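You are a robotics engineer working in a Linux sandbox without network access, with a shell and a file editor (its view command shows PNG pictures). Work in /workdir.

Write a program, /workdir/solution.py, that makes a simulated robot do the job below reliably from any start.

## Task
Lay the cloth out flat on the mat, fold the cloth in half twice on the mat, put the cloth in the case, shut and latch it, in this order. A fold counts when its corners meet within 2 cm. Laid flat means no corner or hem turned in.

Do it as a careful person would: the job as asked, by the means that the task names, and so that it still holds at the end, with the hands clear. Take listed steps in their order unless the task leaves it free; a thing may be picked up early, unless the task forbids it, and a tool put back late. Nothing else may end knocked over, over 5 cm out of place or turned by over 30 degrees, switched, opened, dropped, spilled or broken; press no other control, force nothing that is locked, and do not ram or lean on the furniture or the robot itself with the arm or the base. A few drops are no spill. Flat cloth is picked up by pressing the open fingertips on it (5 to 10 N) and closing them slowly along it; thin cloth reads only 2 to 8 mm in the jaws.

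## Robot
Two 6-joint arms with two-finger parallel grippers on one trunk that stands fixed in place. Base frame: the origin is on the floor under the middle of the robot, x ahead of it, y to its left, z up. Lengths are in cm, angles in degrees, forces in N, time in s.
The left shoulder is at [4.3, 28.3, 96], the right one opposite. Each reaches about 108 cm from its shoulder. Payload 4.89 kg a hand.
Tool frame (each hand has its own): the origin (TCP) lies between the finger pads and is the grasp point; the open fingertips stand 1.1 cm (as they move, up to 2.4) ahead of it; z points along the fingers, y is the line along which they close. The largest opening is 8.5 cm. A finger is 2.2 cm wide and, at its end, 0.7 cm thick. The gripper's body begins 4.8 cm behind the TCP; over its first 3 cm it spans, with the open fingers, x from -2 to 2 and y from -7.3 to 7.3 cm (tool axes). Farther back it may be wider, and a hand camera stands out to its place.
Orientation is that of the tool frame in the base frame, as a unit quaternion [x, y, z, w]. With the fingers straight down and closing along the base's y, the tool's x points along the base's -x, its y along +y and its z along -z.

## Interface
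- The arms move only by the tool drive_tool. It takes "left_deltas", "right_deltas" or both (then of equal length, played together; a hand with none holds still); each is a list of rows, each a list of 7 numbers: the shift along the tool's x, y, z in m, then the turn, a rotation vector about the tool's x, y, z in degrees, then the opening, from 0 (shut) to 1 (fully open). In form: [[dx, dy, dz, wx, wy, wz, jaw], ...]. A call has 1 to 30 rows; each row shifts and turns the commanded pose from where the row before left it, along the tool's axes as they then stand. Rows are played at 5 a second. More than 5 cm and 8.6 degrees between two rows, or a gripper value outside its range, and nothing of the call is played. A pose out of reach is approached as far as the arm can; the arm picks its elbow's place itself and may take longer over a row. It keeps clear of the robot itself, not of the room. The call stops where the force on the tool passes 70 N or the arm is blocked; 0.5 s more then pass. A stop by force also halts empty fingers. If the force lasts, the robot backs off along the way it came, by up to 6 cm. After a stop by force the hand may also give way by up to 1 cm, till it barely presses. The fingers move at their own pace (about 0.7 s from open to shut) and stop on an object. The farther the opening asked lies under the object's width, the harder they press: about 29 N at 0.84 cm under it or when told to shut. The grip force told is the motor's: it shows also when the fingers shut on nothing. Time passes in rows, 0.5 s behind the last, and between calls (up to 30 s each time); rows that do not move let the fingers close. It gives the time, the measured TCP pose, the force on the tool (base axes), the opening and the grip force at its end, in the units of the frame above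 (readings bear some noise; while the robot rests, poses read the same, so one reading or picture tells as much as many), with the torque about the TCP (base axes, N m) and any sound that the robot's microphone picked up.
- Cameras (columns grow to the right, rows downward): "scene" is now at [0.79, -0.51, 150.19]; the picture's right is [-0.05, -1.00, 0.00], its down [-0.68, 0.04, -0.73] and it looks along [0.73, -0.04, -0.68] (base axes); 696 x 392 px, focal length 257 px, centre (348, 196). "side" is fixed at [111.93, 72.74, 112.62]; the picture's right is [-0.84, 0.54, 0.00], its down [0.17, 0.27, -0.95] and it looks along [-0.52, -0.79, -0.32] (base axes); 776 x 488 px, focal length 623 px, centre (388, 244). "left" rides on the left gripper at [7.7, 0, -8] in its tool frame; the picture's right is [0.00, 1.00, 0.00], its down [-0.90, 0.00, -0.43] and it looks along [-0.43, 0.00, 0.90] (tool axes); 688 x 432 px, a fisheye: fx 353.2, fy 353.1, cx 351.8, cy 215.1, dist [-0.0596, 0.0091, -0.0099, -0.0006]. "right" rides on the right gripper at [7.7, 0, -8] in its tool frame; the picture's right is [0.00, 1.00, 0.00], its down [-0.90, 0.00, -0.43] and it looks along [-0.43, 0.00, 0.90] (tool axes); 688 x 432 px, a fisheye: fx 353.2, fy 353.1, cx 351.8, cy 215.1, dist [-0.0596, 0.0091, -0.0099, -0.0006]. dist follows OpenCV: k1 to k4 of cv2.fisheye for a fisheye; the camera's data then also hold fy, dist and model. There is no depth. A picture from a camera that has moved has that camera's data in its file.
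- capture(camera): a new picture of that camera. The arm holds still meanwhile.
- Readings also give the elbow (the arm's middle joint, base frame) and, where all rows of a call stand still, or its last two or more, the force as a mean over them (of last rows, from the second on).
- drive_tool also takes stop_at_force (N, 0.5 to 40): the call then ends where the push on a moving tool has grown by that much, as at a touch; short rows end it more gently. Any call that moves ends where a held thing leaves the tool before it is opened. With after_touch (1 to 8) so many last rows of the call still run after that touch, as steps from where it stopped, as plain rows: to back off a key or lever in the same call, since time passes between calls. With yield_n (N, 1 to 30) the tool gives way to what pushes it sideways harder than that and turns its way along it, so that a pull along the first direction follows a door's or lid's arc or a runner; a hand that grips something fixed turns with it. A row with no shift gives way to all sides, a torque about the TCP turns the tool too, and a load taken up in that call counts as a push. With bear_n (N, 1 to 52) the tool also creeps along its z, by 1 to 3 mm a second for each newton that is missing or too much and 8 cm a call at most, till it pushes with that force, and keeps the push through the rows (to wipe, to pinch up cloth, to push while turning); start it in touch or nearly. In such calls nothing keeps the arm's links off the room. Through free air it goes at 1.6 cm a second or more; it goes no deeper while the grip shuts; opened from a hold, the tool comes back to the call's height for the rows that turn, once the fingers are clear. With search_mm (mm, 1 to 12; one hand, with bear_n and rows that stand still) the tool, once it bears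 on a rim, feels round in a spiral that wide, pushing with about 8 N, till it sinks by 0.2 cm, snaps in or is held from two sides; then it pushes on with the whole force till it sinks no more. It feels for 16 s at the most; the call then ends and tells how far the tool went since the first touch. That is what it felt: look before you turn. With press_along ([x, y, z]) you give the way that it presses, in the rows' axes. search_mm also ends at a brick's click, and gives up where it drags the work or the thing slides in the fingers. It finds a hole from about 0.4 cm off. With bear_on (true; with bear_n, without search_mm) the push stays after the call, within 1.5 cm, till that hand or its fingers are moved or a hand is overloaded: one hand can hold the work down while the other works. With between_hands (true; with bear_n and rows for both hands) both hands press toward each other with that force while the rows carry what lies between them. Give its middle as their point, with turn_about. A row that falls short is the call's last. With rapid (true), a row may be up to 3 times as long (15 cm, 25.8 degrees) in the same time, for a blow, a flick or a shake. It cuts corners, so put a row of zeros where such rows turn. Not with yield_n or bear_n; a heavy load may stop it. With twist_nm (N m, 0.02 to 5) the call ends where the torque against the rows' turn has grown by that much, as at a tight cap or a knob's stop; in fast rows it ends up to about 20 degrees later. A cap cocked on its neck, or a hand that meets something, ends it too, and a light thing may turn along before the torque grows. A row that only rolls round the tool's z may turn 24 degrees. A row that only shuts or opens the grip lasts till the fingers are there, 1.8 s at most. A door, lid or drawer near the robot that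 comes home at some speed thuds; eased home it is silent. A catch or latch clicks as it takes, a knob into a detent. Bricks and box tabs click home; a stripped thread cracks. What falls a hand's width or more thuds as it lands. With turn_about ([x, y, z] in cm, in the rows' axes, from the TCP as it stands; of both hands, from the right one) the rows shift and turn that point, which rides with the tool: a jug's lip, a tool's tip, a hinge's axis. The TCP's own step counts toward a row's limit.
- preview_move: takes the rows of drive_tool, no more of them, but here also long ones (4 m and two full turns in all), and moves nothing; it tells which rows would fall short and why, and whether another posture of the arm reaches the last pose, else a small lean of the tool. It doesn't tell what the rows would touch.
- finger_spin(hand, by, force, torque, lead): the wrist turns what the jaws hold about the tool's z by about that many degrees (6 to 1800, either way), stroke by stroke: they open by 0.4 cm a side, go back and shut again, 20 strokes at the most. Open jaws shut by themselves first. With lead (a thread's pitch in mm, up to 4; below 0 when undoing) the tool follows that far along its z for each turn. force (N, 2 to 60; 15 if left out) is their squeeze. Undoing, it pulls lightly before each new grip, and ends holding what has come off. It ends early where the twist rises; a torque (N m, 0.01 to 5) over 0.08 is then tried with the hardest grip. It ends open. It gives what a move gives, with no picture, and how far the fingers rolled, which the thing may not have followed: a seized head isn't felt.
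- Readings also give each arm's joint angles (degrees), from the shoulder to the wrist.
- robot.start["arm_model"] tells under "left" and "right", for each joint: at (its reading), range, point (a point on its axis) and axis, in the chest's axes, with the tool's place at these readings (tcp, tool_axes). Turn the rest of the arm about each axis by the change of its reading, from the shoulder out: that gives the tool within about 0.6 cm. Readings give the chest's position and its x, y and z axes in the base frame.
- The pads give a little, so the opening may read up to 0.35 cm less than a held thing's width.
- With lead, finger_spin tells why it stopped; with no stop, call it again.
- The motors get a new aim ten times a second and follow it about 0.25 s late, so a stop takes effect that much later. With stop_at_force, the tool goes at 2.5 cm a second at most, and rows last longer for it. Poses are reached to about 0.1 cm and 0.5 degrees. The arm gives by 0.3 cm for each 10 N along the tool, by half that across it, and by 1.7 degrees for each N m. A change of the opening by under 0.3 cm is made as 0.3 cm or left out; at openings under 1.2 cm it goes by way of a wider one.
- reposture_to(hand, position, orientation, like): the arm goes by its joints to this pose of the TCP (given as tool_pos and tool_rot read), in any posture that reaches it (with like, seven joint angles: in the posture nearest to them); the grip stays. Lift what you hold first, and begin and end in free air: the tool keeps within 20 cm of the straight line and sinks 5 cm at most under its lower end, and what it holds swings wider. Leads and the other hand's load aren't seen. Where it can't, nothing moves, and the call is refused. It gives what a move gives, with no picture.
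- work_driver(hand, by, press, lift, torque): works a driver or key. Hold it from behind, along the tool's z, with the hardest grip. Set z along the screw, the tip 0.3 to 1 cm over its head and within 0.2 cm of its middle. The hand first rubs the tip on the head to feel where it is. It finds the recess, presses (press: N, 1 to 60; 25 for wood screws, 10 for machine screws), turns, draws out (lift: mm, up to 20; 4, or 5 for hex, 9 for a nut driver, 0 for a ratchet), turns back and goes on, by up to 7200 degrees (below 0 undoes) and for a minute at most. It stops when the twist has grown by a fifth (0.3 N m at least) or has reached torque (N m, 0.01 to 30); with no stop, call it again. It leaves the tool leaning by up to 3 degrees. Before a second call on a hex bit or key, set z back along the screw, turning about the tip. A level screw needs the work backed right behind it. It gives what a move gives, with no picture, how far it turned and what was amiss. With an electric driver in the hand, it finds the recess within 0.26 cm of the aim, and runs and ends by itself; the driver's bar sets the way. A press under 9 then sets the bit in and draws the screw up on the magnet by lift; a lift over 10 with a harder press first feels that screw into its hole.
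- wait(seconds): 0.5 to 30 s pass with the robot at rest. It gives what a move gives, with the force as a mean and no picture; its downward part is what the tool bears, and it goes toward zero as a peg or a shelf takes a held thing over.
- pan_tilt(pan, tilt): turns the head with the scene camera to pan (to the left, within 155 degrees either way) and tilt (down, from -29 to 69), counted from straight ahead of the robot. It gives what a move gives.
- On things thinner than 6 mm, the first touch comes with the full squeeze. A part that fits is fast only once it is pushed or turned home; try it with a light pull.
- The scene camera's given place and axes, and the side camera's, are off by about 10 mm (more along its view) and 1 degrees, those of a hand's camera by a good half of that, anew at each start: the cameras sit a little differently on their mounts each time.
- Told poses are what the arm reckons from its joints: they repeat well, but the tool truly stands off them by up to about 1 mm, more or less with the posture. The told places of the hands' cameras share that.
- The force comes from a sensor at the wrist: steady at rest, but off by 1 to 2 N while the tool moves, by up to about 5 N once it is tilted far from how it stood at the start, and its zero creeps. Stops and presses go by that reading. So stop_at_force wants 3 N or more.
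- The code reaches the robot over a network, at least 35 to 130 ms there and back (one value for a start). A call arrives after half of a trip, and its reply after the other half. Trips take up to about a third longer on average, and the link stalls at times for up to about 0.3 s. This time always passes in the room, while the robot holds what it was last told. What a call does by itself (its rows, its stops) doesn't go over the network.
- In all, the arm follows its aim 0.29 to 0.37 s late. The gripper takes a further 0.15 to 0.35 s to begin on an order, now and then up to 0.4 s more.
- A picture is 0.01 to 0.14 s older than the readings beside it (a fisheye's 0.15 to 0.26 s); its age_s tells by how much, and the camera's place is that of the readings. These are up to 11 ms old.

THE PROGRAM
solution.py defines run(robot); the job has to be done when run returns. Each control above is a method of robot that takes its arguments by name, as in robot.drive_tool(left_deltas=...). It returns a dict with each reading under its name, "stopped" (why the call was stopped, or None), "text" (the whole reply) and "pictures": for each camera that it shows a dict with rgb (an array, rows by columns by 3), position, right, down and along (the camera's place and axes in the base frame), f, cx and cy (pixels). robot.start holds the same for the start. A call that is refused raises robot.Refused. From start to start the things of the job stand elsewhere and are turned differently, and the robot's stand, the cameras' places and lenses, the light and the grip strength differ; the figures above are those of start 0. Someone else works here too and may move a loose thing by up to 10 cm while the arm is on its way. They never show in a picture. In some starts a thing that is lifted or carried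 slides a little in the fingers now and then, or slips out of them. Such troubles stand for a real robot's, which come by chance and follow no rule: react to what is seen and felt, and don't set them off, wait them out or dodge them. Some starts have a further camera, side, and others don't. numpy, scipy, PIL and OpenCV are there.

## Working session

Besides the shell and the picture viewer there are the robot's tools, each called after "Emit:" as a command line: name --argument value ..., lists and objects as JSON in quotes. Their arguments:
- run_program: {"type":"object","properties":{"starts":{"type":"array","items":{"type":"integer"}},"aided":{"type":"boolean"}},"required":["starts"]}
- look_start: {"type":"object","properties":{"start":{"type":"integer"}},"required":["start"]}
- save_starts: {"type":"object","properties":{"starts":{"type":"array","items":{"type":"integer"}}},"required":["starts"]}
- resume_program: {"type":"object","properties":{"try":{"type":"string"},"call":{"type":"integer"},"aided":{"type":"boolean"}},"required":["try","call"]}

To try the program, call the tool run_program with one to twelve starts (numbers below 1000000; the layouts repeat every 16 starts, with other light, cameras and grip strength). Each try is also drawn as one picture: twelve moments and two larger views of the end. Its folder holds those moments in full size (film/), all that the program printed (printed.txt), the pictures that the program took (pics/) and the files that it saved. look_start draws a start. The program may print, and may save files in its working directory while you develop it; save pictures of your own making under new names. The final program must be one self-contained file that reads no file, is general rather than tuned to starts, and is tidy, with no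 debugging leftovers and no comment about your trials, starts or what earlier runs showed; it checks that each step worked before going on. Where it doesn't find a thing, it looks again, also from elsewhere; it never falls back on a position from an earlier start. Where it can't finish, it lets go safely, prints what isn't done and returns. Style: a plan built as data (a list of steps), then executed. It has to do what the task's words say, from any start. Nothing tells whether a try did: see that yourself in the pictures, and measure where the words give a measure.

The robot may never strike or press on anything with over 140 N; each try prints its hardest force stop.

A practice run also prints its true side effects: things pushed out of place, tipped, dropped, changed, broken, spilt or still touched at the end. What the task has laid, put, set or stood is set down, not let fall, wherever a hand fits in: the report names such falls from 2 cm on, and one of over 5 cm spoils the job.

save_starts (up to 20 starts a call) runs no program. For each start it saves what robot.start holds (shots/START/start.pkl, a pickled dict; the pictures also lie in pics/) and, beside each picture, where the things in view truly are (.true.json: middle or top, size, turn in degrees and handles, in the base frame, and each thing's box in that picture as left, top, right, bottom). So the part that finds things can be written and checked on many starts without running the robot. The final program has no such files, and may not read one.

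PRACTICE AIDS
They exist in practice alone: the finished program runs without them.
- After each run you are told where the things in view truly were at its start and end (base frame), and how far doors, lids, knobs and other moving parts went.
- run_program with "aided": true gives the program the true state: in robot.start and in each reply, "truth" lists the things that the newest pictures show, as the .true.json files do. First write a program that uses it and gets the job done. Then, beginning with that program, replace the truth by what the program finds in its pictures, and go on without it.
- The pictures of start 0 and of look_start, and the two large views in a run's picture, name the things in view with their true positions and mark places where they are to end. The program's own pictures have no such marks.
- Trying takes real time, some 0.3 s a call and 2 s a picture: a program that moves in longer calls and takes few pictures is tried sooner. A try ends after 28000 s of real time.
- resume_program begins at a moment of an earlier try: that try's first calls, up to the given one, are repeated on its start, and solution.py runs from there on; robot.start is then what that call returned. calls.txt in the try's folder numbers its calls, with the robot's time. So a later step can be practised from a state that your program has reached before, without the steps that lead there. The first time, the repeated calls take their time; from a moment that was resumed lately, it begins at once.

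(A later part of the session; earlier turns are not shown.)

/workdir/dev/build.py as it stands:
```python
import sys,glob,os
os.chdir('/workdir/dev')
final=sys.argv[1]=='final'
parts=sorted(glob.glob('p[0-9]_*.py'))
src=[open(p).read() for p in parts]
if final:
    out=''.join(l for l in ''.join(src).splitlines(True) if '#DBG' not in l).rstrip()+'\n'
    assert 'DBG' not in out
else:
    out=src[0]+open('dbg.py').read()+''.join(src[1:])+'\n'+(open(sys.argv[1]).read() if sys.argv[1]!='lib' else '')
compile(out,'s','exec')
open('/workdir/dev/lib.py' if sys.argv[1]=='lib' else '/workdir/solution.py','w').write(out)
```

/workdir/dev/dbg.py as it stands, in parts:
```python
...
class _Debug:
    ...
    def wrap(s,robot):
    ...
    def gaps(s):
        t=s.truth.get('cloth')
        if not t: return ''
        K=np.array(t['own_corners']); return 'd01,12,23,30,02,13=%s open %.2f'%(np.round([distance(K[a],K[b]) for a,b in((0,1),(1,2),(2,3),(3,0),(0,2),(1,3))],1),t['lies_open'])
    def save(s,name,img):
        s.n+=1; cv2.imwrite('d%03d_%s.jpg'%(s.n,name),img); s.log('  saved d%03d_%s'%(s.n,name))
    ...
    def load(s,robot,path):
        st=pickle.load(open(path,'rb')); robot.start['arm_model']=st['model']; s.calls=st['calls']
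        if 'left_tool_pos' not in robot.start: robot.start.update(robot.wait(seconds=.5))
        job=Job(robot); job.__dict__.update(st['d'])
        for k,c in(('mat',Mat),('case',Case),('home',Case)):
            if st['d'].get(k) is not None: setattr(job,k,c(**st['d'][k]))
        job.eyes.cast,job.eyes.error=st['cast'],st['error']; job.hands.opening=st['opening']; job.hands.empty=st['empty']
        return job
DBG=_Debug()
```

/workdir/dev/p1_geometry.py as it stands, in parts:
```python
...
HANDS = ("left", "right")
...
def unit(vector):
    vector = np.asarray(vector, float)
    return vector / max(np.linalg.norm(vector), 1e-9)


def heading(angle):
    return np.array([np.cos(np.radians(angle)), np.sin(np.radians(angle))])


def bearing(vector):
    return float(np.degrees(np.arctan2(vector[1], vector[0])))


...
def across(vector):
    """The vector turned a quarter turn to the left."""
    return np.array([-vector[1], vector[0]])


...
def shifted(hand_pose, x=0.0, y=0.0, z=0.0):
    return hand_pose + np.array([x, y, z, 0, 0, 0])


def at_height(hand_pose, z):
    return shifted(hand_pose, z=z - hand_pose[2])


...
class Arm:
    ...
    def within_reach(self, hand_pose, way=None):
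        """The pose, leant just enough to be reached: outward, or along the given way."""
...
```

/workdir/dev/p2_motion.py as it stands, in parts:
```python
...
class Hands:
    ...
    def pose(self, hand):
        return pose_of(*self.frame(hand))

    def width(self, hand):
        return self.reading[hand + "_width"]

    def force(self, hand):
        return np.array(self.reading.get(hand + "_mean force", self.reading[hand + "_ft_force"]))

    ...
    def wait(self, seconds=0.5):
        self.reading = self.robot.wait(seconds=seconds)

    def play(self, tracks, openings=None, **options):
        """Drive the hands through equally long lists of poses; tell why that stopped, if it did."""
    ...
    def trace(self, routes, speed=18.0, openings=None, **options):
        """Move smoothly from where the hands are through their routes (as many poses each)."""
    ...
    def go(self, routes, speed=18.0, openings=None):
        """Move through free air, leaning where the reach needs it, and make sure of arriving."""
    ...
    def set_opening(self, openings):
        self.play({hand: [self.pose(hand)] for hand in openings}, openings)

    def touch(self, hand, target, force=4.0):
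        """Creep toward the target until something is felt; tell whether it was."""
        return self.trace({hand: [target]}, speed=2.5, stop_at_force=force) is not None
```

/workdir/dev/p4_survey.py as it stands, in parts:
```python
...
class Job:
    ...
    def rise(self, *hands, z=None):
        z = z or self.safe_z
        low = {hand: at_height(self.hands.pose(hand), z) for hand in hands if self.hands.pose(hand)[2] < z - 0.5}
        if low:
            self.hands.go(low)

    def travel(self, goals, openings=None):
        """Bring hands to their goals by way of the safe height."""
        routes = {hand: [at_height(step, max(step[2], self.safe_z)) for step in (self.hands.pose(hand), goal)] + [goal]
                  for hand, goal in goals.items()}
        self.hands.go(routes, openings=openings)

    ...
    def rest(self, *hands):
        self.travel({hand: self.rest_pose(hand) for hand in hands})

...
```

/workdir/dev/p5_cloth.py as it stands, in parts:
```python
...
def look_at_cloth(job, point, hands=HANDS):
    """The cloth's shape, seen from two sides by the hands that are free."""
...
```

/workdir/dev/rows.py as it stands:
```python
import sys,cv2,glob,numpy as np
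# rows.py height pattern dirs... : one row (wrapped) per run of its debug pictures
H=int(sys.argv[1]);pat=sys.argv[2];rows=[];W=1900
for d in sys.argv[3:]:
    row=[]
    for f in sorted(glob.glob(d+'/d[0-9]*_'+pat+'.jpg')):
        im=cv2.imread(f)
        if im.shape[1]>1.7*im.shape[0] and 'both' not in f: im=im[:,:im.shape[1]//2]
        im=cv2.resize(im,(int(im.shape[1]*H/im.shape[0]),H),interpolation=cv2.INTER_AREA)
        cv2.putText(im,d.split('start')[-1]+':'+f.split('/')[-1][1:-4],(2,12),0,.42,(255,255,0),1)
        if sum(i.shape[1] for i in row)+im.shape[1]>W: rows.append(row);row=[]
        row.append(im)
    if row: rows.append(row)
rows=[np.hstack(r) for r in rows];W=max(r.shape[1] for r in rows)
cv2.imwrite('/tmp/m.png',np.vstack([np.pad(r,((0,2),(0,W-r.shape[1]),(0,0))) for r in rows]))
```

View /tmp/m.png

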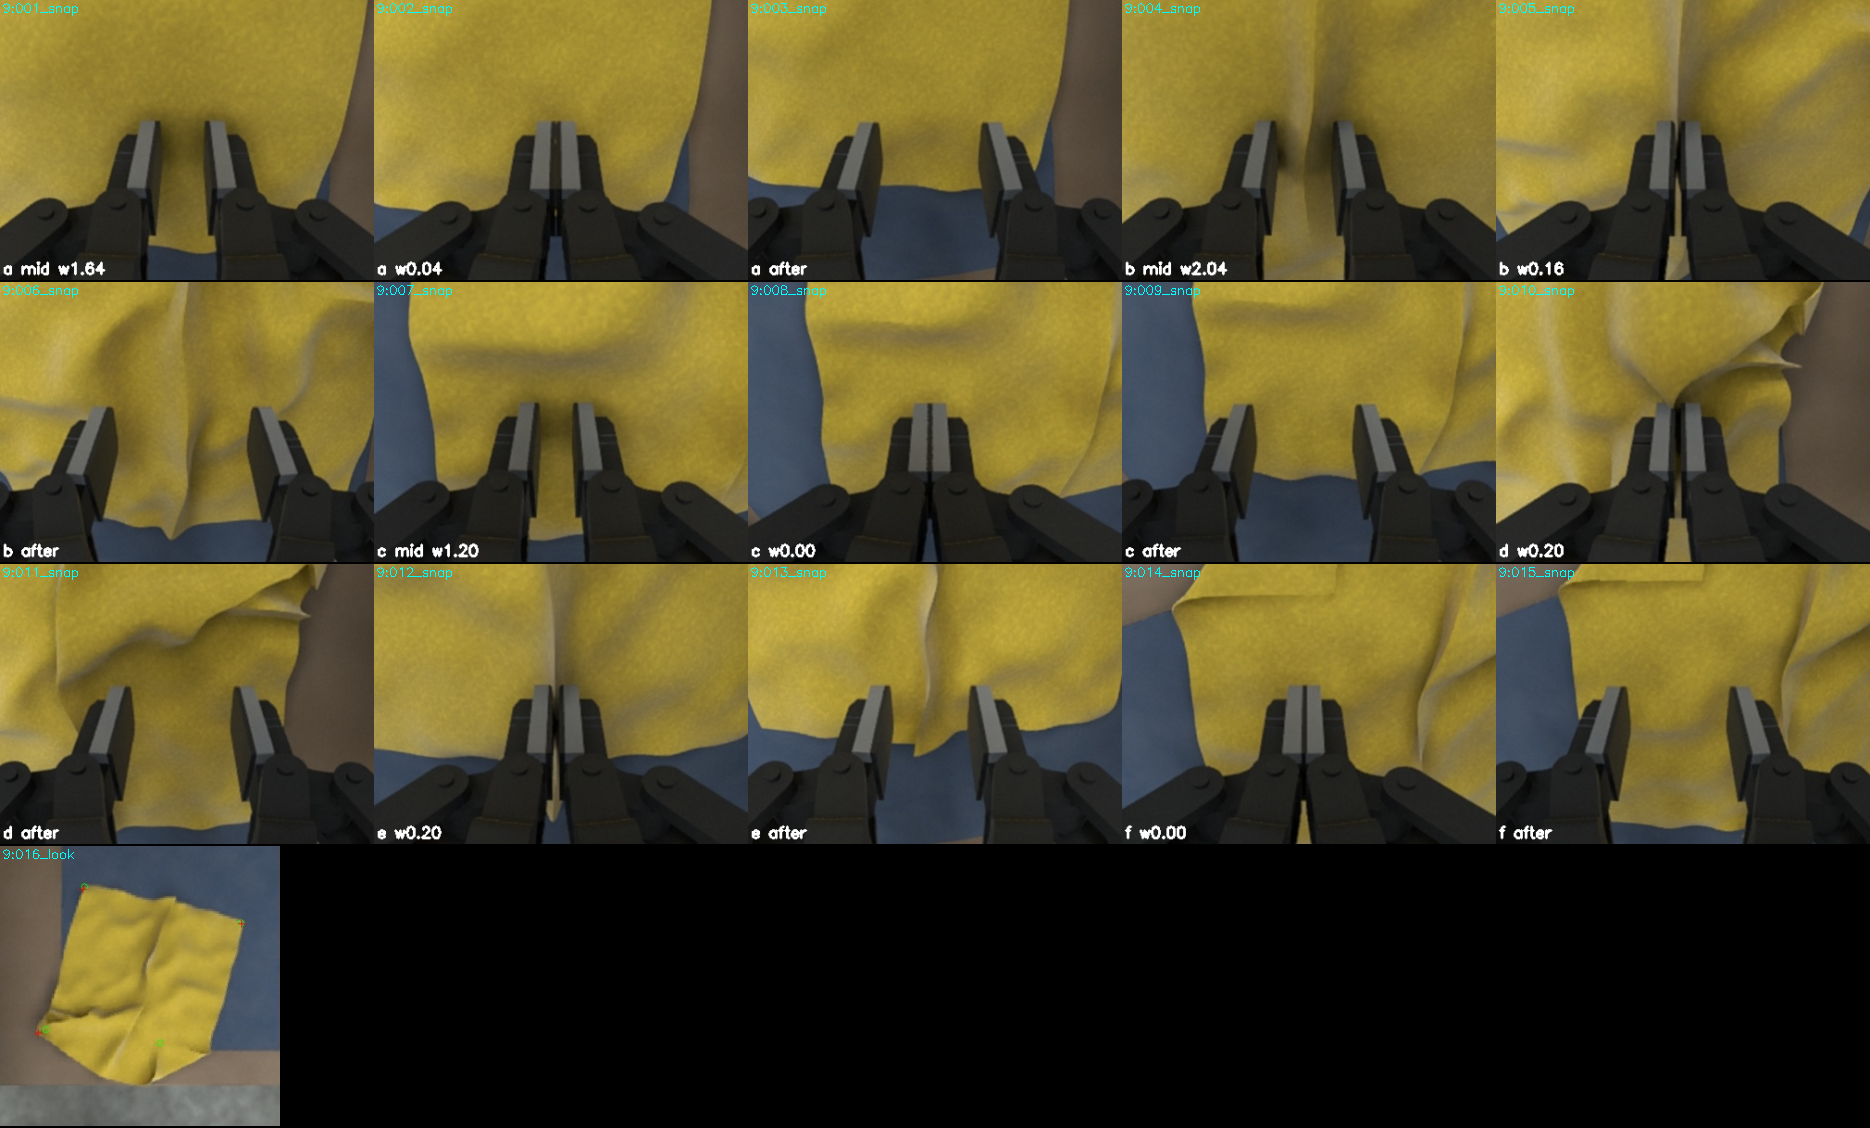

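```bash
cd /workdir/dev; cat > x_common.py <<'E'
def snap(job,hand,name):
    job.hands.wait(.5)
    p=job.robot.capture(camera=hand)['pictures'][hand]
    im=np.ascontiguousarray(p['rgb'][130:432,150:554,::-1]); cv2.putText(im,name,(3,295),0,.55,(255,255,255),2)
    DBG.save('snap',im)
def K(): return np.array(DBG.truth['cloth']['own_corners'])
E
cat x_common.py - > e9.py <<'E'
def drag(job,hand,point,move,yaw,width,force,name,speed=3,lean=(0,0)):
    h=job.hands; t=pose(point,job.mat.z,yaw,lean); t=h.arm[hand].within_reach(t,heading(yaw))
    h.go({hand:[at_height(h.pose(hand),job.mat.z+4),shifted(t,z=4),shifted(t,z=1.0)]},openings={hand:width})
    h.touch(hand,shifted(t,z=-1.5),3.); d=h.pose(hand); k0=K()
    if force:
        h.play({hand:[d]*2},bear_n=force); d=h.pose(hand)
        h.trace({hand:[shifted(d,*move)]},speed,bear_n=force)
    else:
        h.trace({hand:[shifted(d,*move,z=.03)]},speed)
    f=h.force(hand)
    h.go({hand:shifted(h.pose(hand),z=4)})
    snap(job,hand,name)
    print(name,'w',width,'F',force,'v',speed,np.round(move,1),'moved',np.linalg.norm((K()-k0)[:,:2],axis=1).round(1),'F',f.round(1),DBG.truth['cloth']['lies_open'])

def run(robot):
    robot=DBG.wrap(robot)
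    job=DBG.load(robot,'/workdir/runs/010_start9/state_survey.pkl')
    job.rest('right'); snap(job,'left','')
    A,B=np.array([88.1,15.5]),np.array([81.1,-10.4]); u=unit(B-A); v=-across(u)
    P=lambda a,b:A+a*u+b*v
    y=bearing(-v)
    job.travel({'left':pose(P(6,7),job.mat.z+6,y)})
    try:
        drag(job,'left',P(4,3),-2*v,y,0,10,'a')
        drag(job,'left',K()[3,:2]+3*v+4*u,-2*v,y,0,4,'b')
        drag(job,'left',K()[0,:2]+3*v-4*u,-2*v,y,0,0,'c')
        drag(job,'left',K()[0,:2]+3*v-5*u,-2*v,y,3,10,'d',speed=1)
        c=K()[1,:2]; drag(job,'left',c+1.2*(u+v),5*(u+v),y,0,6,'flap')
        job.rise('left'); look_at_cloth(job,P(13,13))
    except Trouble as e: print(e)
E
python3 build.py e9.py
```

```text
(no output)
```

Emit:
resume_program --try "010_start9" --call 252 --aided true

```text
start 9: the program ran to its end; ended at 559 s after 43 calls; force stops 0; side effects: none; picture: runs/012_start9/film.png
truly, at the start (base frame, cm): cloth middle [74.1, 30.3, 75.8], its own corners [[79.9, 36.4, 74.1], [78.1, 28.0, 74.1], [64.4, 23.9, 74.1], [77.8, 30.4, 77.0]], 24% lying open; mat top [81.0, 0.0, 74.2], turned -90.0 degrees; case top [87.2, -32.0, 74.4], turned 165.0 degrees; case lid middle [83.7, -44.7, 88.7], turned to 112.0 degrees (shut 0.0, open 112.0); case middle [87.3, -31.6, 76.9], turned 165.0 degrees; case latch middle [90.2, -21.1, 78.4], turned to 75.0 degrees (shut 0.0, open 75.0)
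truly, at the end (base frame, cm): cloth middle [72.3, 4.6, 74.3], its own corners [[81.8, -12.0, 74.6], [61.1, -2.4, 75.4], [63.0, 19.9, 76.0], [88.9, 13.6, 74.3]], 98% lying open; mat top [81.0, 0.0, 74.2], turned -90.0 degrees; case top [87.2, -32.0, 74.4], turned 165.0 degrees
truly, parts that move: case lid turns from 0 (shut) to 112 (open) degrees: 112 at the start, 112 to 112 on the way, 112 at the end; case latch turns from 0 (shut) to 75 (open) degrees: 75 at the start, 75 to 75 on the way, 75 at the end
a w 0 F 10 v 3 [ 1.9 -0.5] moved [0.2 0.4 2.2 2. ] F [-8.   1.7 10.8] 0.95
b w 0 F 4 v 3 [ 1.9 -0.5] moved [0.4 0.6 1.4 0.1] F [-4.4  0.8  3.7] 0.96
c w 0 F 0 v 3 [ 1.9 -0.5] moved [1.5 0.8 0.4 0. ] F [-0.4  0.3 -0.3] 0.95
d w 3 F 10 v 1 [ 1.9 -0.5] moved [1.3 1.  0.9 0.1] F [-7.2  1.5  9.6] 0.93
flap w 0 F 6 v 3 [-6.1 -3.5] moved [2.1 6.6 3.6 0.1] F [0.7 1.1 4.7] 0.98
```

```bash
cd /workdir/runs; python3 ../dev/rows.py 280 '*' 012_start9
```

```text
(no output)
```

View /tmp/m.png

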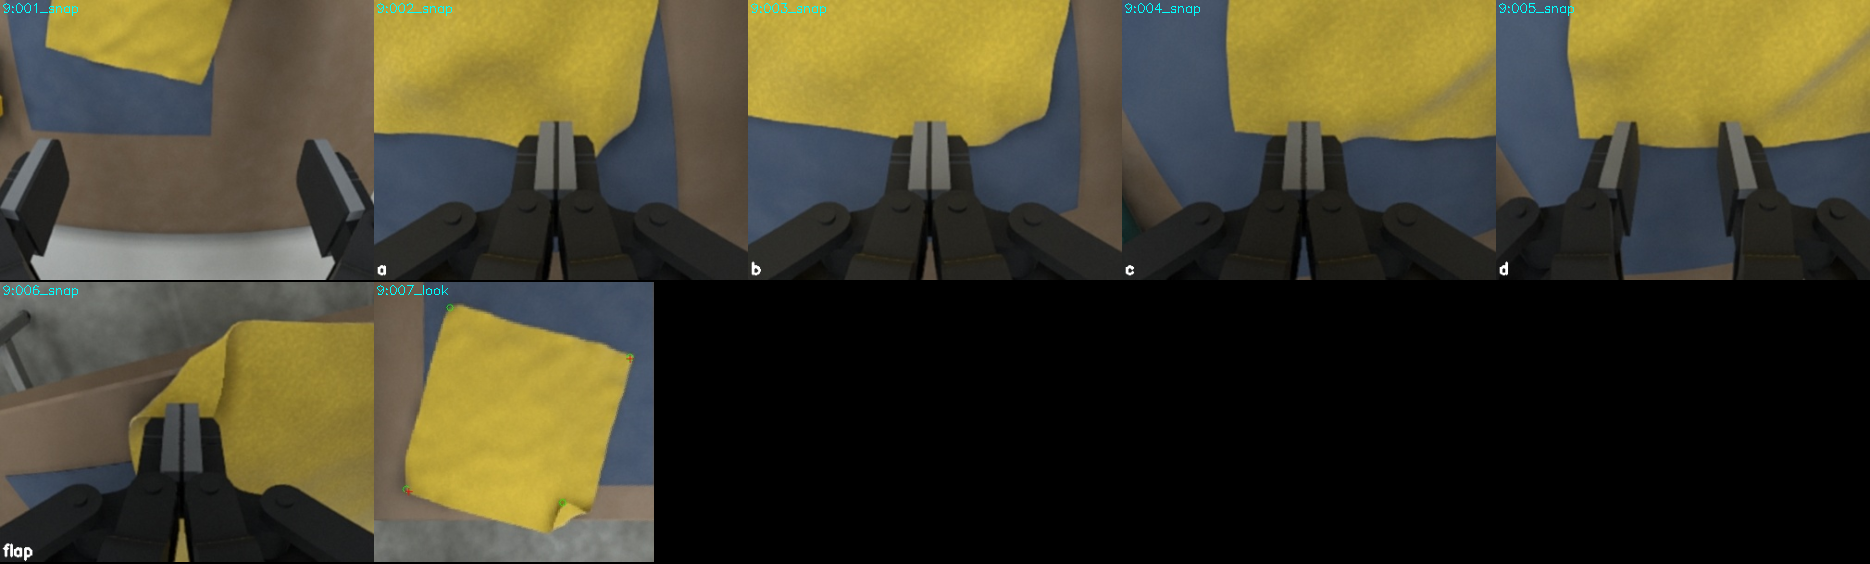

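```bash
cd /workdir/dev; tail -3 ../runs/012_start9/calls.txt; cat x_common.py - > e10.py <<'E'
def trial(job,hand,edge,inward,depth,gap,force,name,anchor=0,n=6):
    """inner finger's face `depth` inside the edge, outer finger's `gap` outside"""
    h=job.hands; width=depth+gap; point=edge+inward*(depth-gap)/2
    yaw=wrap(bearing(inward)+90,180)
    t=pose(point,job.mat.z,yaw); t=h.arm[hand].within_reach(t,heading(yaw))
    h.go({hand:[at_height(h.pose(hand),job.mat.z+5),shifted(t,z=5),shifted(t,z=1.0)]},openings={hand:width})
    h.touch(hand,shifted(t,z=-1.5),3.5); d=h.pose(hand); t0=DBG.t
    side=np.append(inward,[0]*4)
    ws=np.linspace(width,0,n+1)[1:]
    tr=[d]+[d+side*(anchor*(width-w)/2+0.01*(i%2)) for i,w in enumerate(ws)]; ws=[width,*ws]
    h.play({hand:tr+[tr[-1]]*2},{hand:list(ws)+[0,0]},bear_n=force); w0=h.width(hand); t1=DBG.t
    d=h.pose(hand)
    s=h.trace({hand:[shifted(d,z=2)+side*.5]},6)
    snap(job,hand,name+' w%.2f'%h.width(hand))
    print(name,'depth',depth,'gap',gap,'F',force,'-> %.2f %.2f'%(w0,h.width(hand)),'t %.1f'%(t1-t0),'lean',t[4:].round(),(s or '')[25:60],K()[:,2])
    e=shifted(d,z=.4)-side*(depth/2+1)
    h.trace({hand:[e]},5)
    h.set_opening({hand:2}); 
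    h.go({hand:[e-side*1.5,shifted(e-side*2,z=4)]},6)
    snap(job,hand,name+' after')
    print('   ',DBG.gaps())

def run(robot):
    robot=DBG.wrap(robot)
    job=DBG.load(robot,'/workdir/runs/010_start9/state_survey.pkl')
    job.rest('right'); snap(job,'left','')
    job.travel({'left':pose(K()[2,:2],job.mat.z+6,45)})
    def corner(i):
        k=K()[:,:2]; return k[i],unit(k[(i+2)%4]-k[i])
    def hem(i,j,s):
        k=K()[:,:2]; u=unit(k[j]-k[i]); n=across(u); return k[i]+s*u,n*np.sign(n@(k.mean(0)-k[i]))
    try:
        trial(job,'left',*corner(3),2.5,.7,8,'a diag')
        trial(job,'left',*hem(2,3,1.5),1.6,.8,8,'b hem')
        trial(job,'left',*hem(3,2,10),2.4,.8,8,'c hem')
        trial(job,'left',*hem(3,0,12),1.0,.8,8,'d hem')
        job.rest('left'); job.travel({'right':pose(K()[0,:2],job.mat.z+6,45)})
        trial(job,'right',*corner(0),1.6,.8,8,'e diag')
        job.rise('right'); look_at_cloth(job,K()[:,:2].mean(0))
    except Trouble as e: print(e)
E
python3 build.py e10.py
```

```text
293 558.9 s wait
294 559.0 s capture
295 559.1 s capture
```

Emit:
resume_program --try "012_start9" --call 295 --aided true

```text
start 9: the program ran to its end; ended at 668 s after 66 calls; force stops 0; side effects: none; picture: runs/013_start9/film.png
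truly, at the start (base frame, cm): cloth middle [74.1, 30.3, 75.8], its own corners [[79.9, 36.4, 74.1], [78.1, 28.0, 74.1], [64.4, 23.9, 74.1], [77.8, 30.4, 77.0]], 24% lying open; mat top [81.0, 0.0, 74.2], turned -90.0 degrees; case top [87.2, -32.0, 74.4], turned 165.0 degrees; case lid middle [83.7, -44.7, 88.7], turned to 112.0 degrees (shut 0.0, open 112.0); case middle [87.3, -31.6, 76.9], turned 165.0 degrees; case latch middle [90.2, -21.1, 78.4], turned to 75.0 degrees (shut 0.0, open 75.0)
truly, at the end (base frame, cm): cloth middle [74.7, 7.3, 74.4], its own corners [[83.3, -10.0, 74.3], [63.4, 1.1, 75.4], [66.3, 24.0, 75.8], [90.8, 15.0, 74.3]], 97% lying open; mat top [81.0, 0.0, 74.2], turned -90.0 degrees; case top [87.2, -32.0, 74.4], turned 165.0 degrees; case latch middle [90.2, -21.1, 78.4], turned to 75.0 degrees (shut 0.0, open 75.0)
truly, parts that move: case lid turns from 0 (shut) to 112 (open) degrees: 112 at the start, 112 to 112 on the way, 112 at the end; case latch turns from 0 (shut) to 75 (open) degrees: 75 at the start, 75 to 75 on the way, 75 at the end
a diag depth 2.5 gap 0.7 F 8 -> 0.16 0.16 t 3.0 lean [0. 0.]  [74.8 75.5 75.9 75.8]
    d01,12,23,30,02,13=[22.8 22.5 26.  26.6 37.2 31.5] open 0.99
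b hem depth 1.6 gap 0.8 F 8 -> 0.80 0.16 t 3.0 lean [0. 0.]  [74.7 75.4 77.5 74.3]
    d01,12,23,30,02,13=[22.8 22.8 26.2 26.1 37.8 30.7] open 0.96
c hem depth 2.4 gap 0.8 F 8 -> 0.00 0.00 t 3.9 lean [0. 0.] nd): the held thing left the tool;  [74.7 75.5 75.8 74.3]
    d01,12,23,30,02,13=[22.7 23.1 26.2 26.  37.9 30.7] open 0.97
d hem depth 1.0 gap 0.8 F 8 -> 0.00 0.00 t 2.7 lean [0. 0.] nd): the held thing left the tool;  [74.7 75.5 75.9 74.3]
    d01,12,23,30,02,13=[22.7 23.1 26.2 26.  37.9 30.7] open 0.97
e diag depth 1.6 gap 0.8 F 8 -> 0.00 0.00 t 3.9 lean [0. 0.]  [74.3 75.5 75.8 74.3]
    d01,12,23,30,02,13=[22.8 23.1 26.1 26.1 38.  30.7] open 0.97
```

```bash
cd /workdir/runs; python3 ../dev/rows.py 280 '*' 013_start9
```

```text
(no output)
```

View /tmp/m.png

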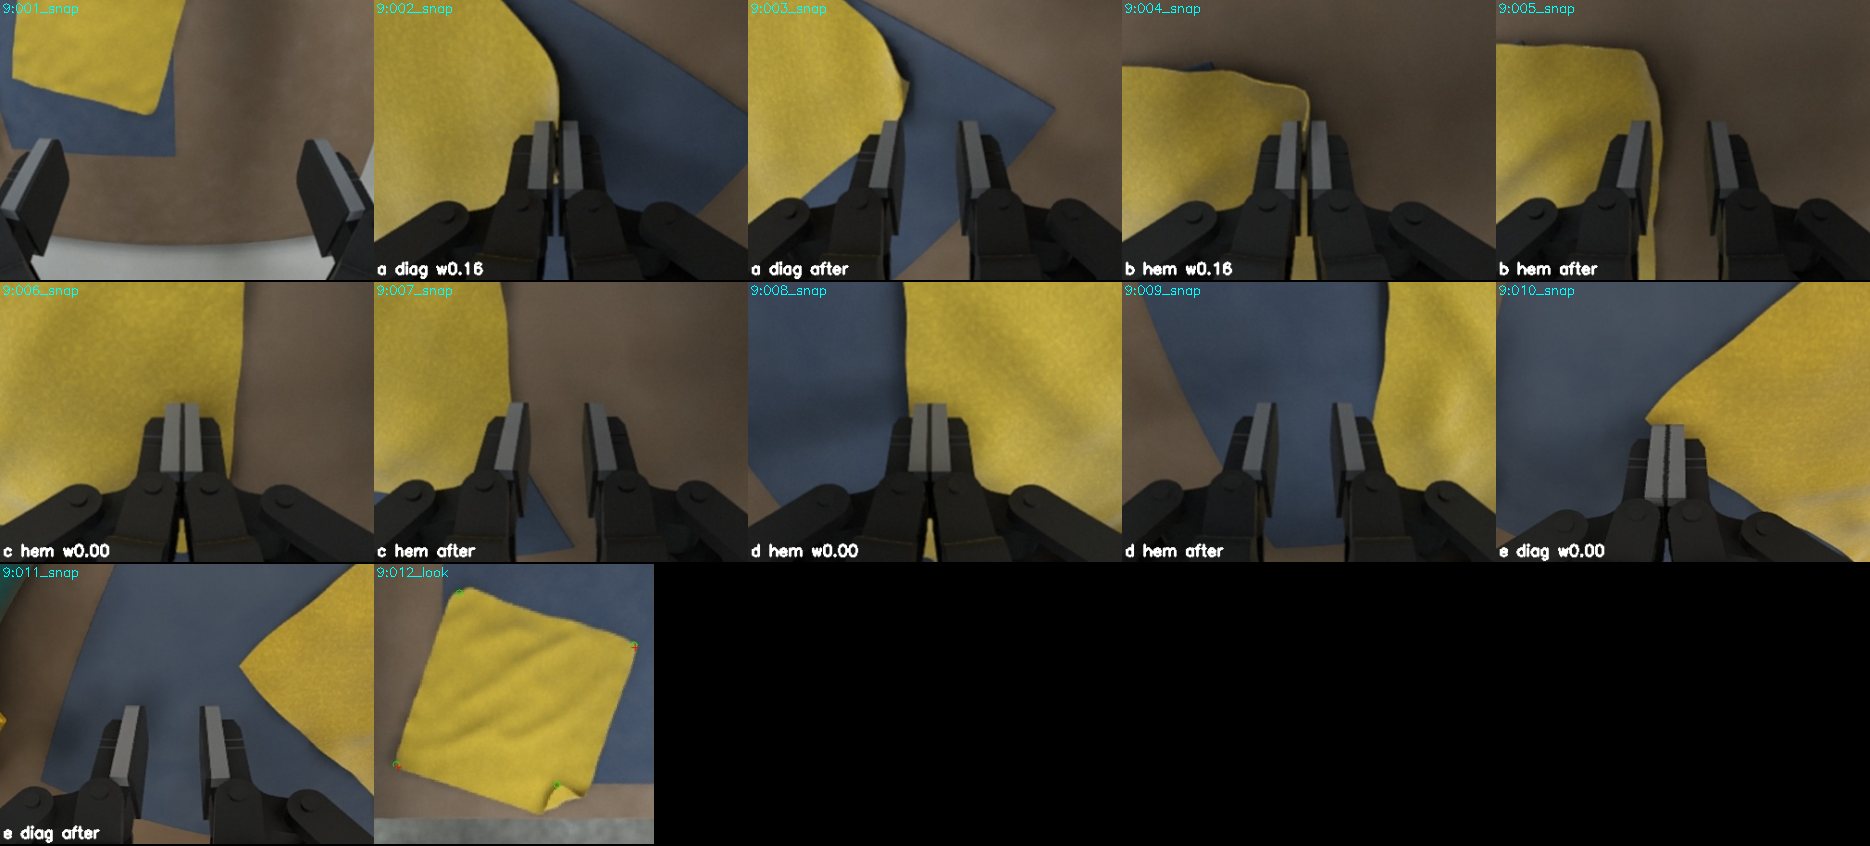

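```bash
cd /workdir/dev; cat >> x_common.py <<'E'
def land(job,hand,point,yaw=0,width=0,lean=(0,0)):
    h=job.hands; t=h.arm[hand].within_reach(pose(point,job.mat.z,yaw,lean))
    h.go({hand:[at_height(h.pose(hand),max(h.pose(hand)[2],job.mat.z+4)),shifted(t,z=4),shifted(t,z=.8)]},openings={hand:width})
    h.touch(hand,shifted(t,z=-1.5),3.); return h.pose(hand)
def slide(job,goals,force=3,speed=5):
    h=job.hands
    r={k:[h.arm[k].within_reach(pose(g,h.pose(k)[2],h.pose(k)[3],h.pose(k)[4:]))] for k,g in goals.items()}
    s=h.trace(r,speed,**({'bear_n':force} if force else {}))
    if s: print('slide',s[:80])
def up(job,*hs,z=4): job.hands.go({k:shifted(job.hands.pose(k),z=z) for k in hs})
def tell(job,name):
    job.robot.capture(camera='scene'); print(name,K().round(1).tolist(),DBG.gaps(),'t%.0f'%DBG.t)
E
cat x_common.py - > e11.py <<'E'
def run(robot):
    robot=DBG.wrap(robot)
    job=DBG.load(robot,'/workdir/runs/010_start9/state_survey.pkl'); h=job.hands
    try:
        tell(job,'0'); k=K()[:,:2]
        job.travel({'left':pose(k[3],job.mat.z+6),'right':pose(k[0],job.mat.z+6)})
        land(job,'left',k[3]+3*unit(k[1]-k[3])); land(job,'right',k[0]+3*unit(k[2]-k[0]))
        slide(job,{'left':(90,11.4),'right':(90,-11.4)}); up(job,'left','right'); tell(job,'moved')
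        k=K()[:,:2]; c=k[0]+k[2]-k[3]; u=unit(c-k[3])
        d=land(job,'left',k[3]+12*u); h.trace({'left':[shifted(d,z=-.25)]},2)
        land(job,'right',c-10*u,bearing(u)-180); snap(job,'right','before'); print(h.force('left'),h.force('right'))
        slide(job,{'right':c-3*u},2); snap(job,'right','mid'); tell(job,'mid')
        slide(job,{'right':c+2*u},2); up(job,'left','right'); snap(job,'right','after'); tell(job,'wiped')
        k=K()[:,:2]; c=k[2]; u=unit(c-k[0])
        d=land(job,'right',k[0]+12*u); h.trace({'right':[shifted(d,z=-.25)]},2)
        land(job,'left',c-8*u,bearing(u)-180)
        slide(job,{'left':c+2*u},2); up(job,'left','right'); snap(job,'left','after'); tell(job,'wiped')
        job.rise(*HANDS); look_at_cloth(job,K()[:,:2].mean(0))
    except Trouble as e: print(e)
E
python3 build.py e11.py
```

```text
(no output)
```

Emit:
resume_program --try "012_start9" --call 295 --aided true

```text
start 9: the program ran to its end; ended at 585 s after 14 calls; force stops 0; side effects: lc cloth is still touched; picture: runs/014_start9/film.png
truly, at the start (base frame, cm): cloth middle [74.1, 30.3, 75.8], its own corners [[79.9, 36.4, 74.1], [78.1, 28.0, 74.1], [64.4, 23.9, 74.1], [77.8, 30.4, 77.0]], 24% lying open; mat top [81.0, 0.0, 74.2], turned -90.0 degrees; case top [87.2, -32.0, 74.4], turned 165.0 degrees; case lid middle [83.7, -44.7, 88.7], turned to 112.0 degrees (shut 0.0, open 112.0); case middle [87.3, -31.6, 76.9], turned 165.0 degrees; case latch middle [90.2, -21.1, 78.4], turned to 75.0 degrees (shut 0.0, open 75.0)
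truly, at the end (base frame, cm): cloth middle [75.0, 3.6, 74.3], its own corners [[85.3, -12.6, 74.4], [64.2, -3.6, 75.4], [65.2, 19.1, 76.1], [91.1, 13.7, 74.3]], 98% lying open; mat top [81.0, 0.0, 74.2], turned -90.0 degrees; case top [87.2, -32.0, 74.4], turned 165.0 degrees; case latch middle [90.2, -21.1, 78.4], turned to 75.0 degrees (shut 0.0, open 75.0); case middle [87.3, -31.6, 76.9], turned 165.0 degrees; case lid middle [83.7, -44.7, 88.7], turned to 112.0 degrees (shut 0.0, open 112.0)
truly, parts that move: case lid turns from 0 (shut) to 112 (open) degrees: 112 at the start, 112 to 112 on the way, 112 at the end; case latch turns from 0 (shut) to 75 (open) degrees: 75 at the start, 75 to 75 on the way, 75 at the end
0 [[81.8, -12.0, 74.6], [61.1, -2.4, 75.4], [63.0, 19.9, 76.0], [88.9, 13.6, 74.3]] d01,12,23,30,02,13=[22.8 22.4 26.7 26.6 37.1 32.1] open 0.98 t0
moved [[85.3, -12.6, 74.4], [64.1, -3.6, 75.4], [65.2, 19.1, 76.1], [91.1, 13.7, 74.3]] d01,12,23,30,02,13=[23.1 22.7 26.5 26.9 37.6 32.1] open 0.98 t574
the right hand did not get through (fell short)
```

```bash
cd /workdir/runs; python3 ../dev/rows.py 280 '*' 014_start9; grep bear 014_start9/log.txt | cut -c1-200; tail -1 014_start9/calls.txt
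```

```text
[53 573s]   drive {'bear_n': 3} l [90.  11.4 74.2  0.1 -0.1  0.2] w0.00 F[-2.9  0.7  3.1] | r [ 89.9 -11.4  74.1   0.1   0.   -0.1] w0.00 F[-2.4  1.6  2.7]  
309 585.1 s drive_toolTraceback (most recent call last):
  File "/workdir/runs/../dev/rows.py", line 14, in <module>
    rows=[np.hstack(r) for r in rows];W=max(r.shape[1] for r in rows)
                                        ~~~^^^^^^^^^^^^^^^^^^^^^^^^^^
ValueError: max() iterable argument is empty
```

View /tmp/m.png

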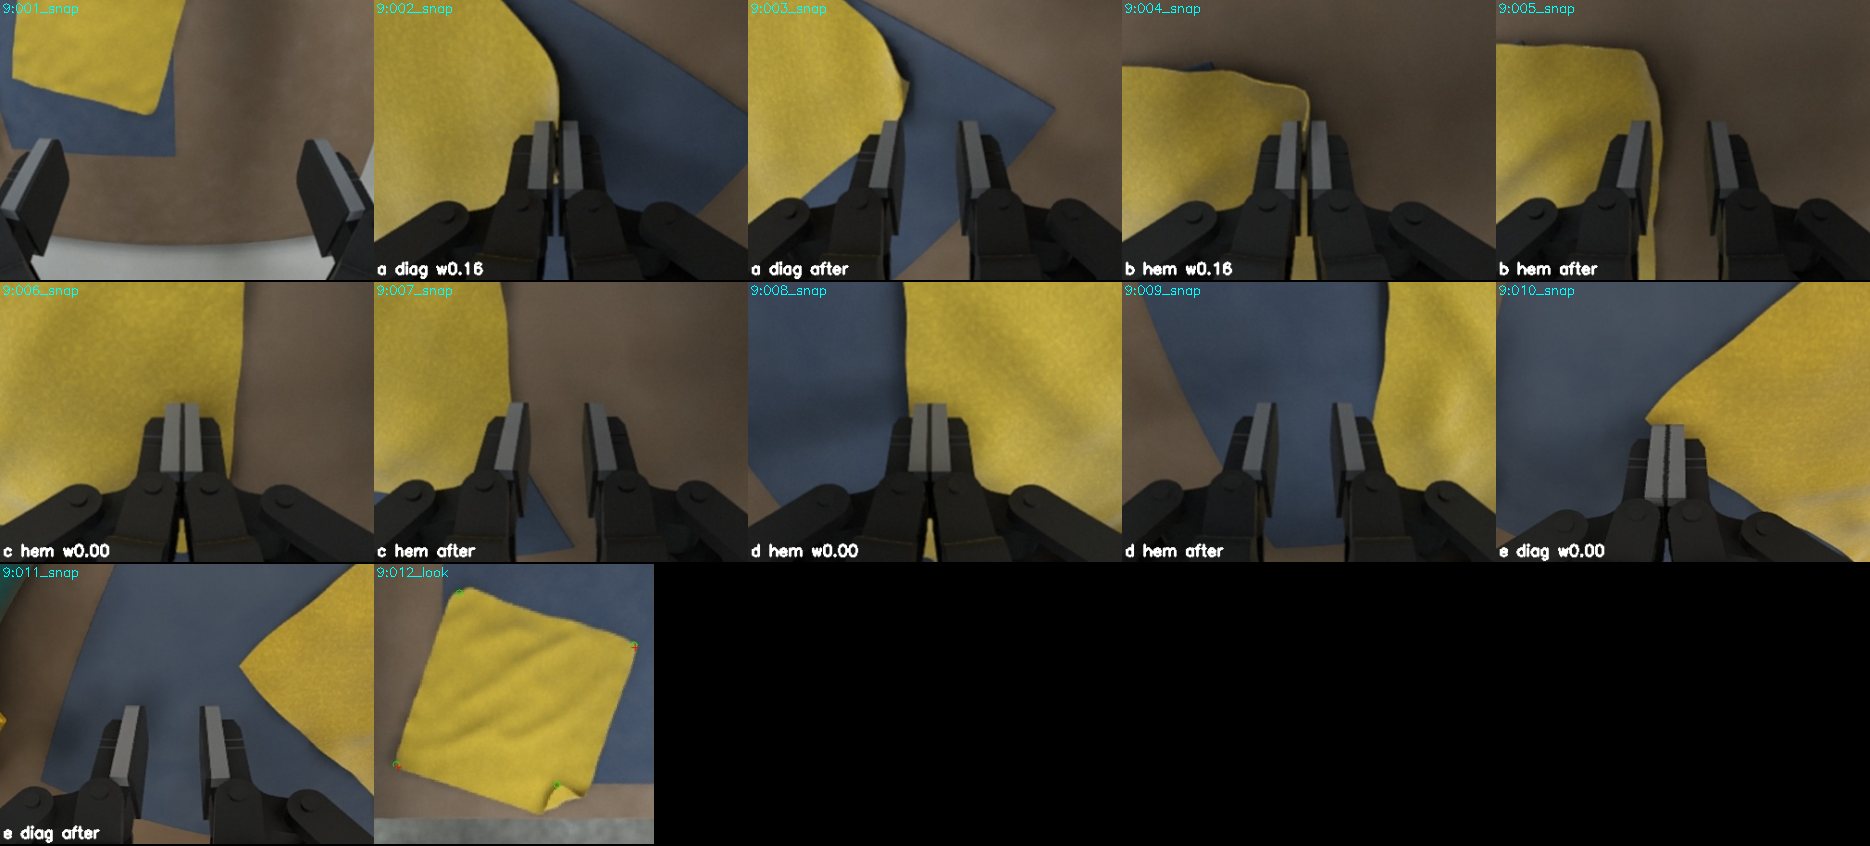

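```bash
cd /workdir/dev; cat x_common.py - > e12.py <<'E'
def run(robot):
    robot=DBG.wrap(robot)
    job=DBG.load(robot,'/workdir/runs/010_start9/state_survey.pkl'); h=job.hands
    try:
        tell(job,'0'); k=K()[:,:2]
        job.travel({'left':pose(k[3],job.mat.z+6),'right':pose(k[0],job.mat.z+6)})
        for force,speed,w in((10,4,0),(1,4,0),(5,1,0),(20,4,0),(5,4,2.5)):
            k=K()[:,:2]; u=unit(k[0]-k[2]); p=k[0]-4.5*u; m=2.5*heading(15)
            d=land(job,'right',p,0,w); h.play({'right':[d]*3},bear_n=force); slide(job,{'right':p+m},force,speed); f=h.force('right'); up(job,'right',z=3)
            job.robot.capture(camera='scene'); print(force,speed,w,(K()[0,:2]-k[0]).round(1),m.round(1),f.round(1))
        tell(job,'moved')
        k=K()[:,:2]; c=k[0]+k[2]-k[3]; u=unit(c-k[3])
        d=land(job,'left',k[3]+10*u); h.trace({'left':[shifted(d,z=-.25)]},2)
        land(job,'right',c-10*u,wrap(bearing(u)-180)); snap(job,'right','before'); print(h.force('left'),h.force('right'))
        slide(job,{'right':c-3*u},2); snap(job,'right','mid'); tell(job,'mid')
        slide(job,{'right':c+2*u},2); up(job,'left','right'); snap(job,'right','after'); tell(job,'wiped')
        k=K()[:,:2]; c=k[2]; u=unit(c-k[0])
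        d=land(job,'right',k[0]+10*u); h.trace({'right':[shifted(d,z=-.25)]},2)
        land(job,'left',c-8*u,wrap(bearing(u)-180))
        slide(job,{'left':c+2*u},2); up(job,'left','right'); snap(job,'left','after'); tell(job,'wiped')
        job.rise(*HANDS); look_at_cloth(job,K()[:,:2].mean(0))
    except Trouble as e: print(e)
E
python3 build.py e12.py
```

```text
(no output)
```

Emit:
resume_program --try "012_start9" --call 295 --aided true

```text
start 9: the program ran to its end; ended at 608 s after 37 calls; force stops 0; side effects: lc cloth is still touched; picture: runs/015_start9/film.png
truly, at the start (base frame, cm): cloth middle [74.1, 30.3, 75.8], its own corners [[79.9, 36.4, 74.1], [78.1, 28.0, 74.1], [64.4, 23.9, 74.1], [77.8, 30.4, 77.0]], 24% lying open; mat top [81.0, 0.0, 74.2], turned -90.0 degrees; case top [87.2, -32.0, 74.4], turned 165.0 degrees; case lid middle [83.7, -44.7, 88.7], turned to 112.0 degrees (shut 0.0, open 112.0); case middle [87.3, -31.6, 76.9], turned 165.0 degrees; case latch middle [90.2, -21.1, 78.4], turned to 75.0 degrees (shut 0.0, open 75.0)
truly, at the end (base frame, cm): cloth middle [77.1, 4.1, 74.5], its own corners [[92.9, -6.6, 74.3], [70.1, -5.3, 75.5], [63.4, 16.3, 76.1], [88.9, 13.6, 74.3]], 84% lying open; mat top [81.0, 0.0, 74.2], turned -90.0 degrees; case top [87.2, -32.0, 74.4], turned 165.0 degrees; case latch middle [90.2, -21.1, 78.4], turned to 75.0 degrees (shut 0.0, open 75.0); case middle [87.3, -31.6, 76.9], turned 165.0 degrees; case lid middle [83.7, -44.7, 88.7], turned to 112.0 degrees (shut 0.0, open 112.0)
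truly, parts that move: case lid turns from 0 (shut) to 112 (open) degrees: 112 at the start, 112 to 112 on the way, 112 at the end; case latch turns from 0 (shut) to 75 (open) degrees: 75 at the start, 75 to 75 on the way, 75 at the end
0 [[81.8, -12.0, 74.6], [61.1, -2.4, 75.4], [63.0, 19.9, 76.0], [88.9, 13.6, 74.3]] d01,12,23,30,02,13=[22.8 22.4 26.7 26.6 37.1 32.1] open 0.98 t0
10 4 0 [2.  0.7] [2.4 0.6] [-8.  -2.  11.3]
1 4 0 [2.6 1.4] [2.4 0.6] [-2.7  0.6  2.5]
5 1 0 [2.5 1.2] [2.4 0.6] [-3.6  0.9  3.9]
20 4 0 [2.2 1. ] [2.4 0.6] [-13.1  -2.2  20.1]
5 4 2.5 [1.9 0.7] [2.4 0.6] [-3.1  0.   3.6]
moved [[93.0, -7.0, 74.3], [70.1, -5.3, 75.5], [63.3, 16.4, 76.1], [88.9, 13.6, 74.3]] d01,12,23,30,02,13=[23.  22.7 25.8 21.  37.9 26.7] open 0.85 t601
the right hand did not get through (fell short)
```

```bash
cd /workdir/runs; python3 ../dev/rows.py 280 '*' 015_start9; grep bear 015_start9/log.txt | tail -3 | cut -c1-200; tail -1 015_start9/calls.txt
```

```text
[70 593s]   drive {'bear_n': 20} l [88.8 13.7 80.2 -0.1 -0.2  0.2] w8.53 F[-1.1  0.   0. ] | r [87.8 -4.8 74.2  0.1 -0.5 -0.1] w0.00 F[-13.1  -2.2  20.1]  
[75 598s]   drive {'bear_n': 5} l [88.8 13.7 80.1 -0.1 -0.2  0.2] w8.53 F[-0.7  0.2 -0.2] | r [87.8 -4.7 74.3  0.1  0.3  0.1] w2.48 F[-0.6 -0.   4.3]  
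[76 600s]   drive {'bear_n': 5} l [88.8 13.7 80.1 -0.1 -0.2  0.2] w8.53 F[-0.7  0.  -0.2] | r [90.  -4.1 74.3 -0.2  3.6  1.5] w2.52 F[-3.1  0.   3.6]  
332 607.8 s drive_toolTraceback (most recent call last):
  File "/workdir/runs/../dev/rows.py", line 14, in <module>
    rows=[np.hstack(r) for r in rows];W=max(r.shape[1] for r in rows)
                                        ~~~^^^^^^^^^^^^^^^^^^^^^^^^^^
ValueError: max() iterable argument is empty
```

View /tmp/m.png

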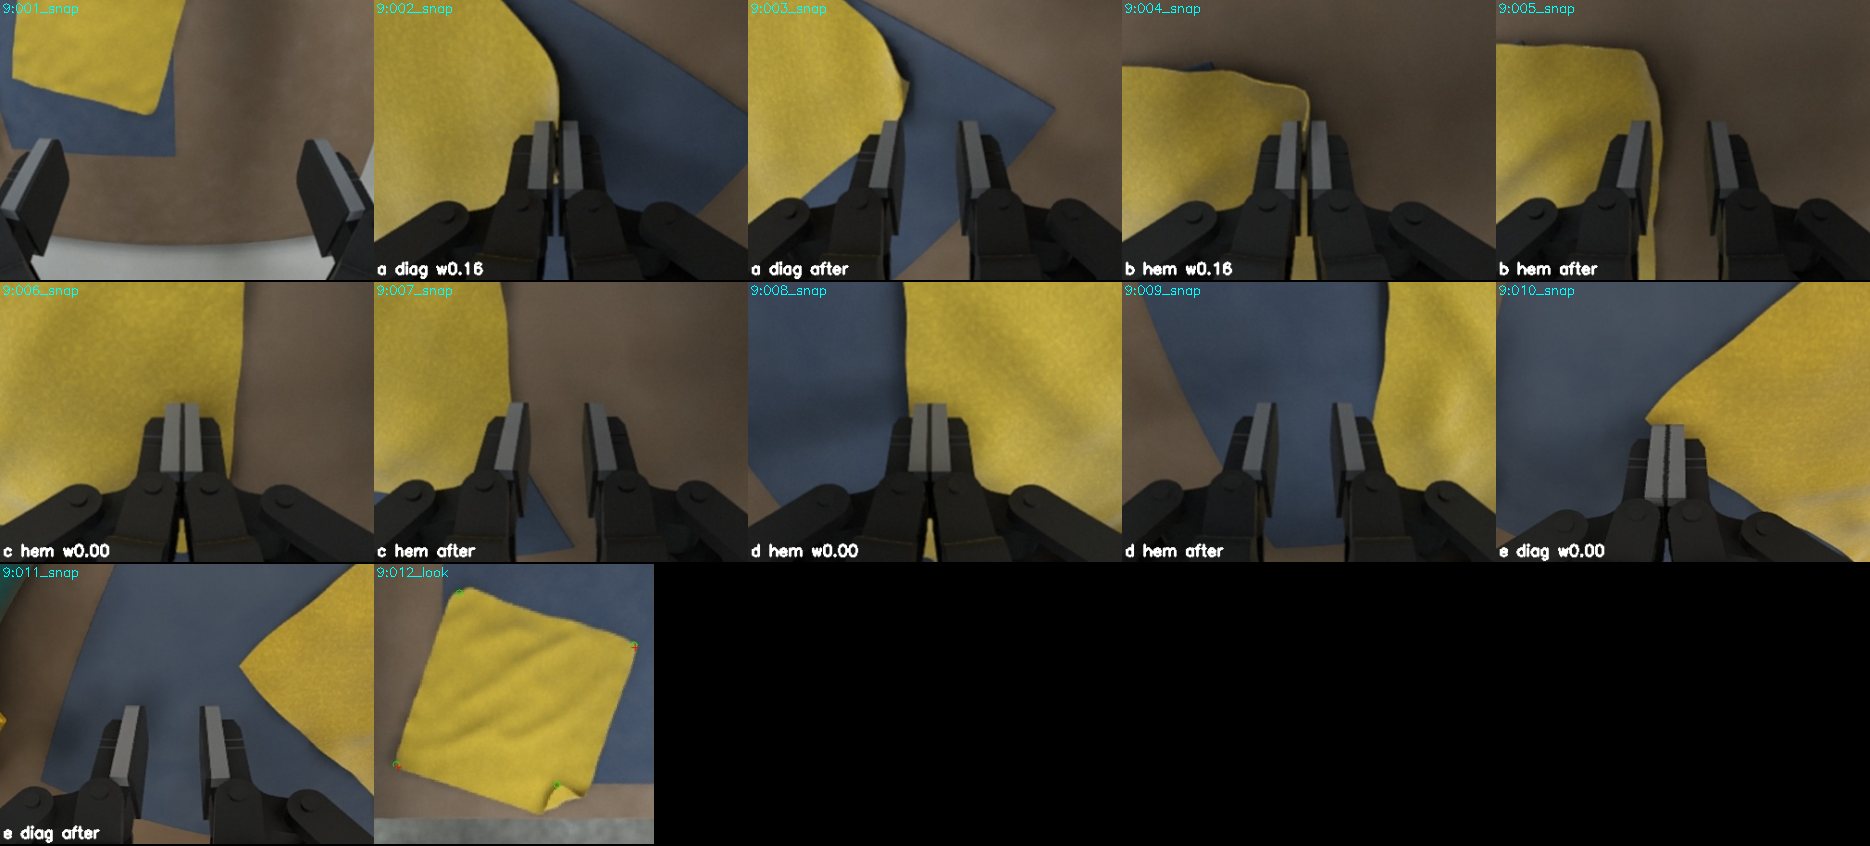

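```bash
cd /workdir/runs; tail -4 015_start9/log.txt | cut -c1-420
```

```text
[80 603s]   drive  l [81.2  7.2 75.  -0.1 -0.2  0.2] w0.00 F[-0.6 -0.3 -0.1] | r [90.1 -4.1 77.  -0.3  4.5  1.9] w2.48 F[ 0.1  0.9 -0.7]  
[81 605s]   drive {'stop_at_force': 3.0} l [81.3  7.2 74.3 -0.1 -0.2  0.2] w0.00 F[-1.3 -0.1  1.6] | r [90.1 -4.1 77.  -0.3  4.5  1.9] w2.48 F[ 0.   0.9 -0.5] stopped in row 5 (left hand): the force on the tool changed by as much as was asked; the c 
[82 606s]   drive  l [81.3  7.2 74.3 -0.1  0.3 -0.3] w0.00 F[-1.7  0.6  5.9] | r [90.1 -4.1 77.  -0.3  4.5  1.9] w2.48 F[ 0.2  1.1 -0.6]  
[83 608s]   drive  l [81.1  7.6 74.3 -1.1  2.  -2.8] w0.00 F[-8.   9.5  5.8] | r [81.4 -1.1 78.6 23.1  1.4  2.5] w0.00 F[  8.4 -14.1   3.1]  ['right hand out of reach, approached as far as the arm can: row 6 (row 6: the arm would meet the other arm; short by 1.3 cm and 3.0 degrees)']
```

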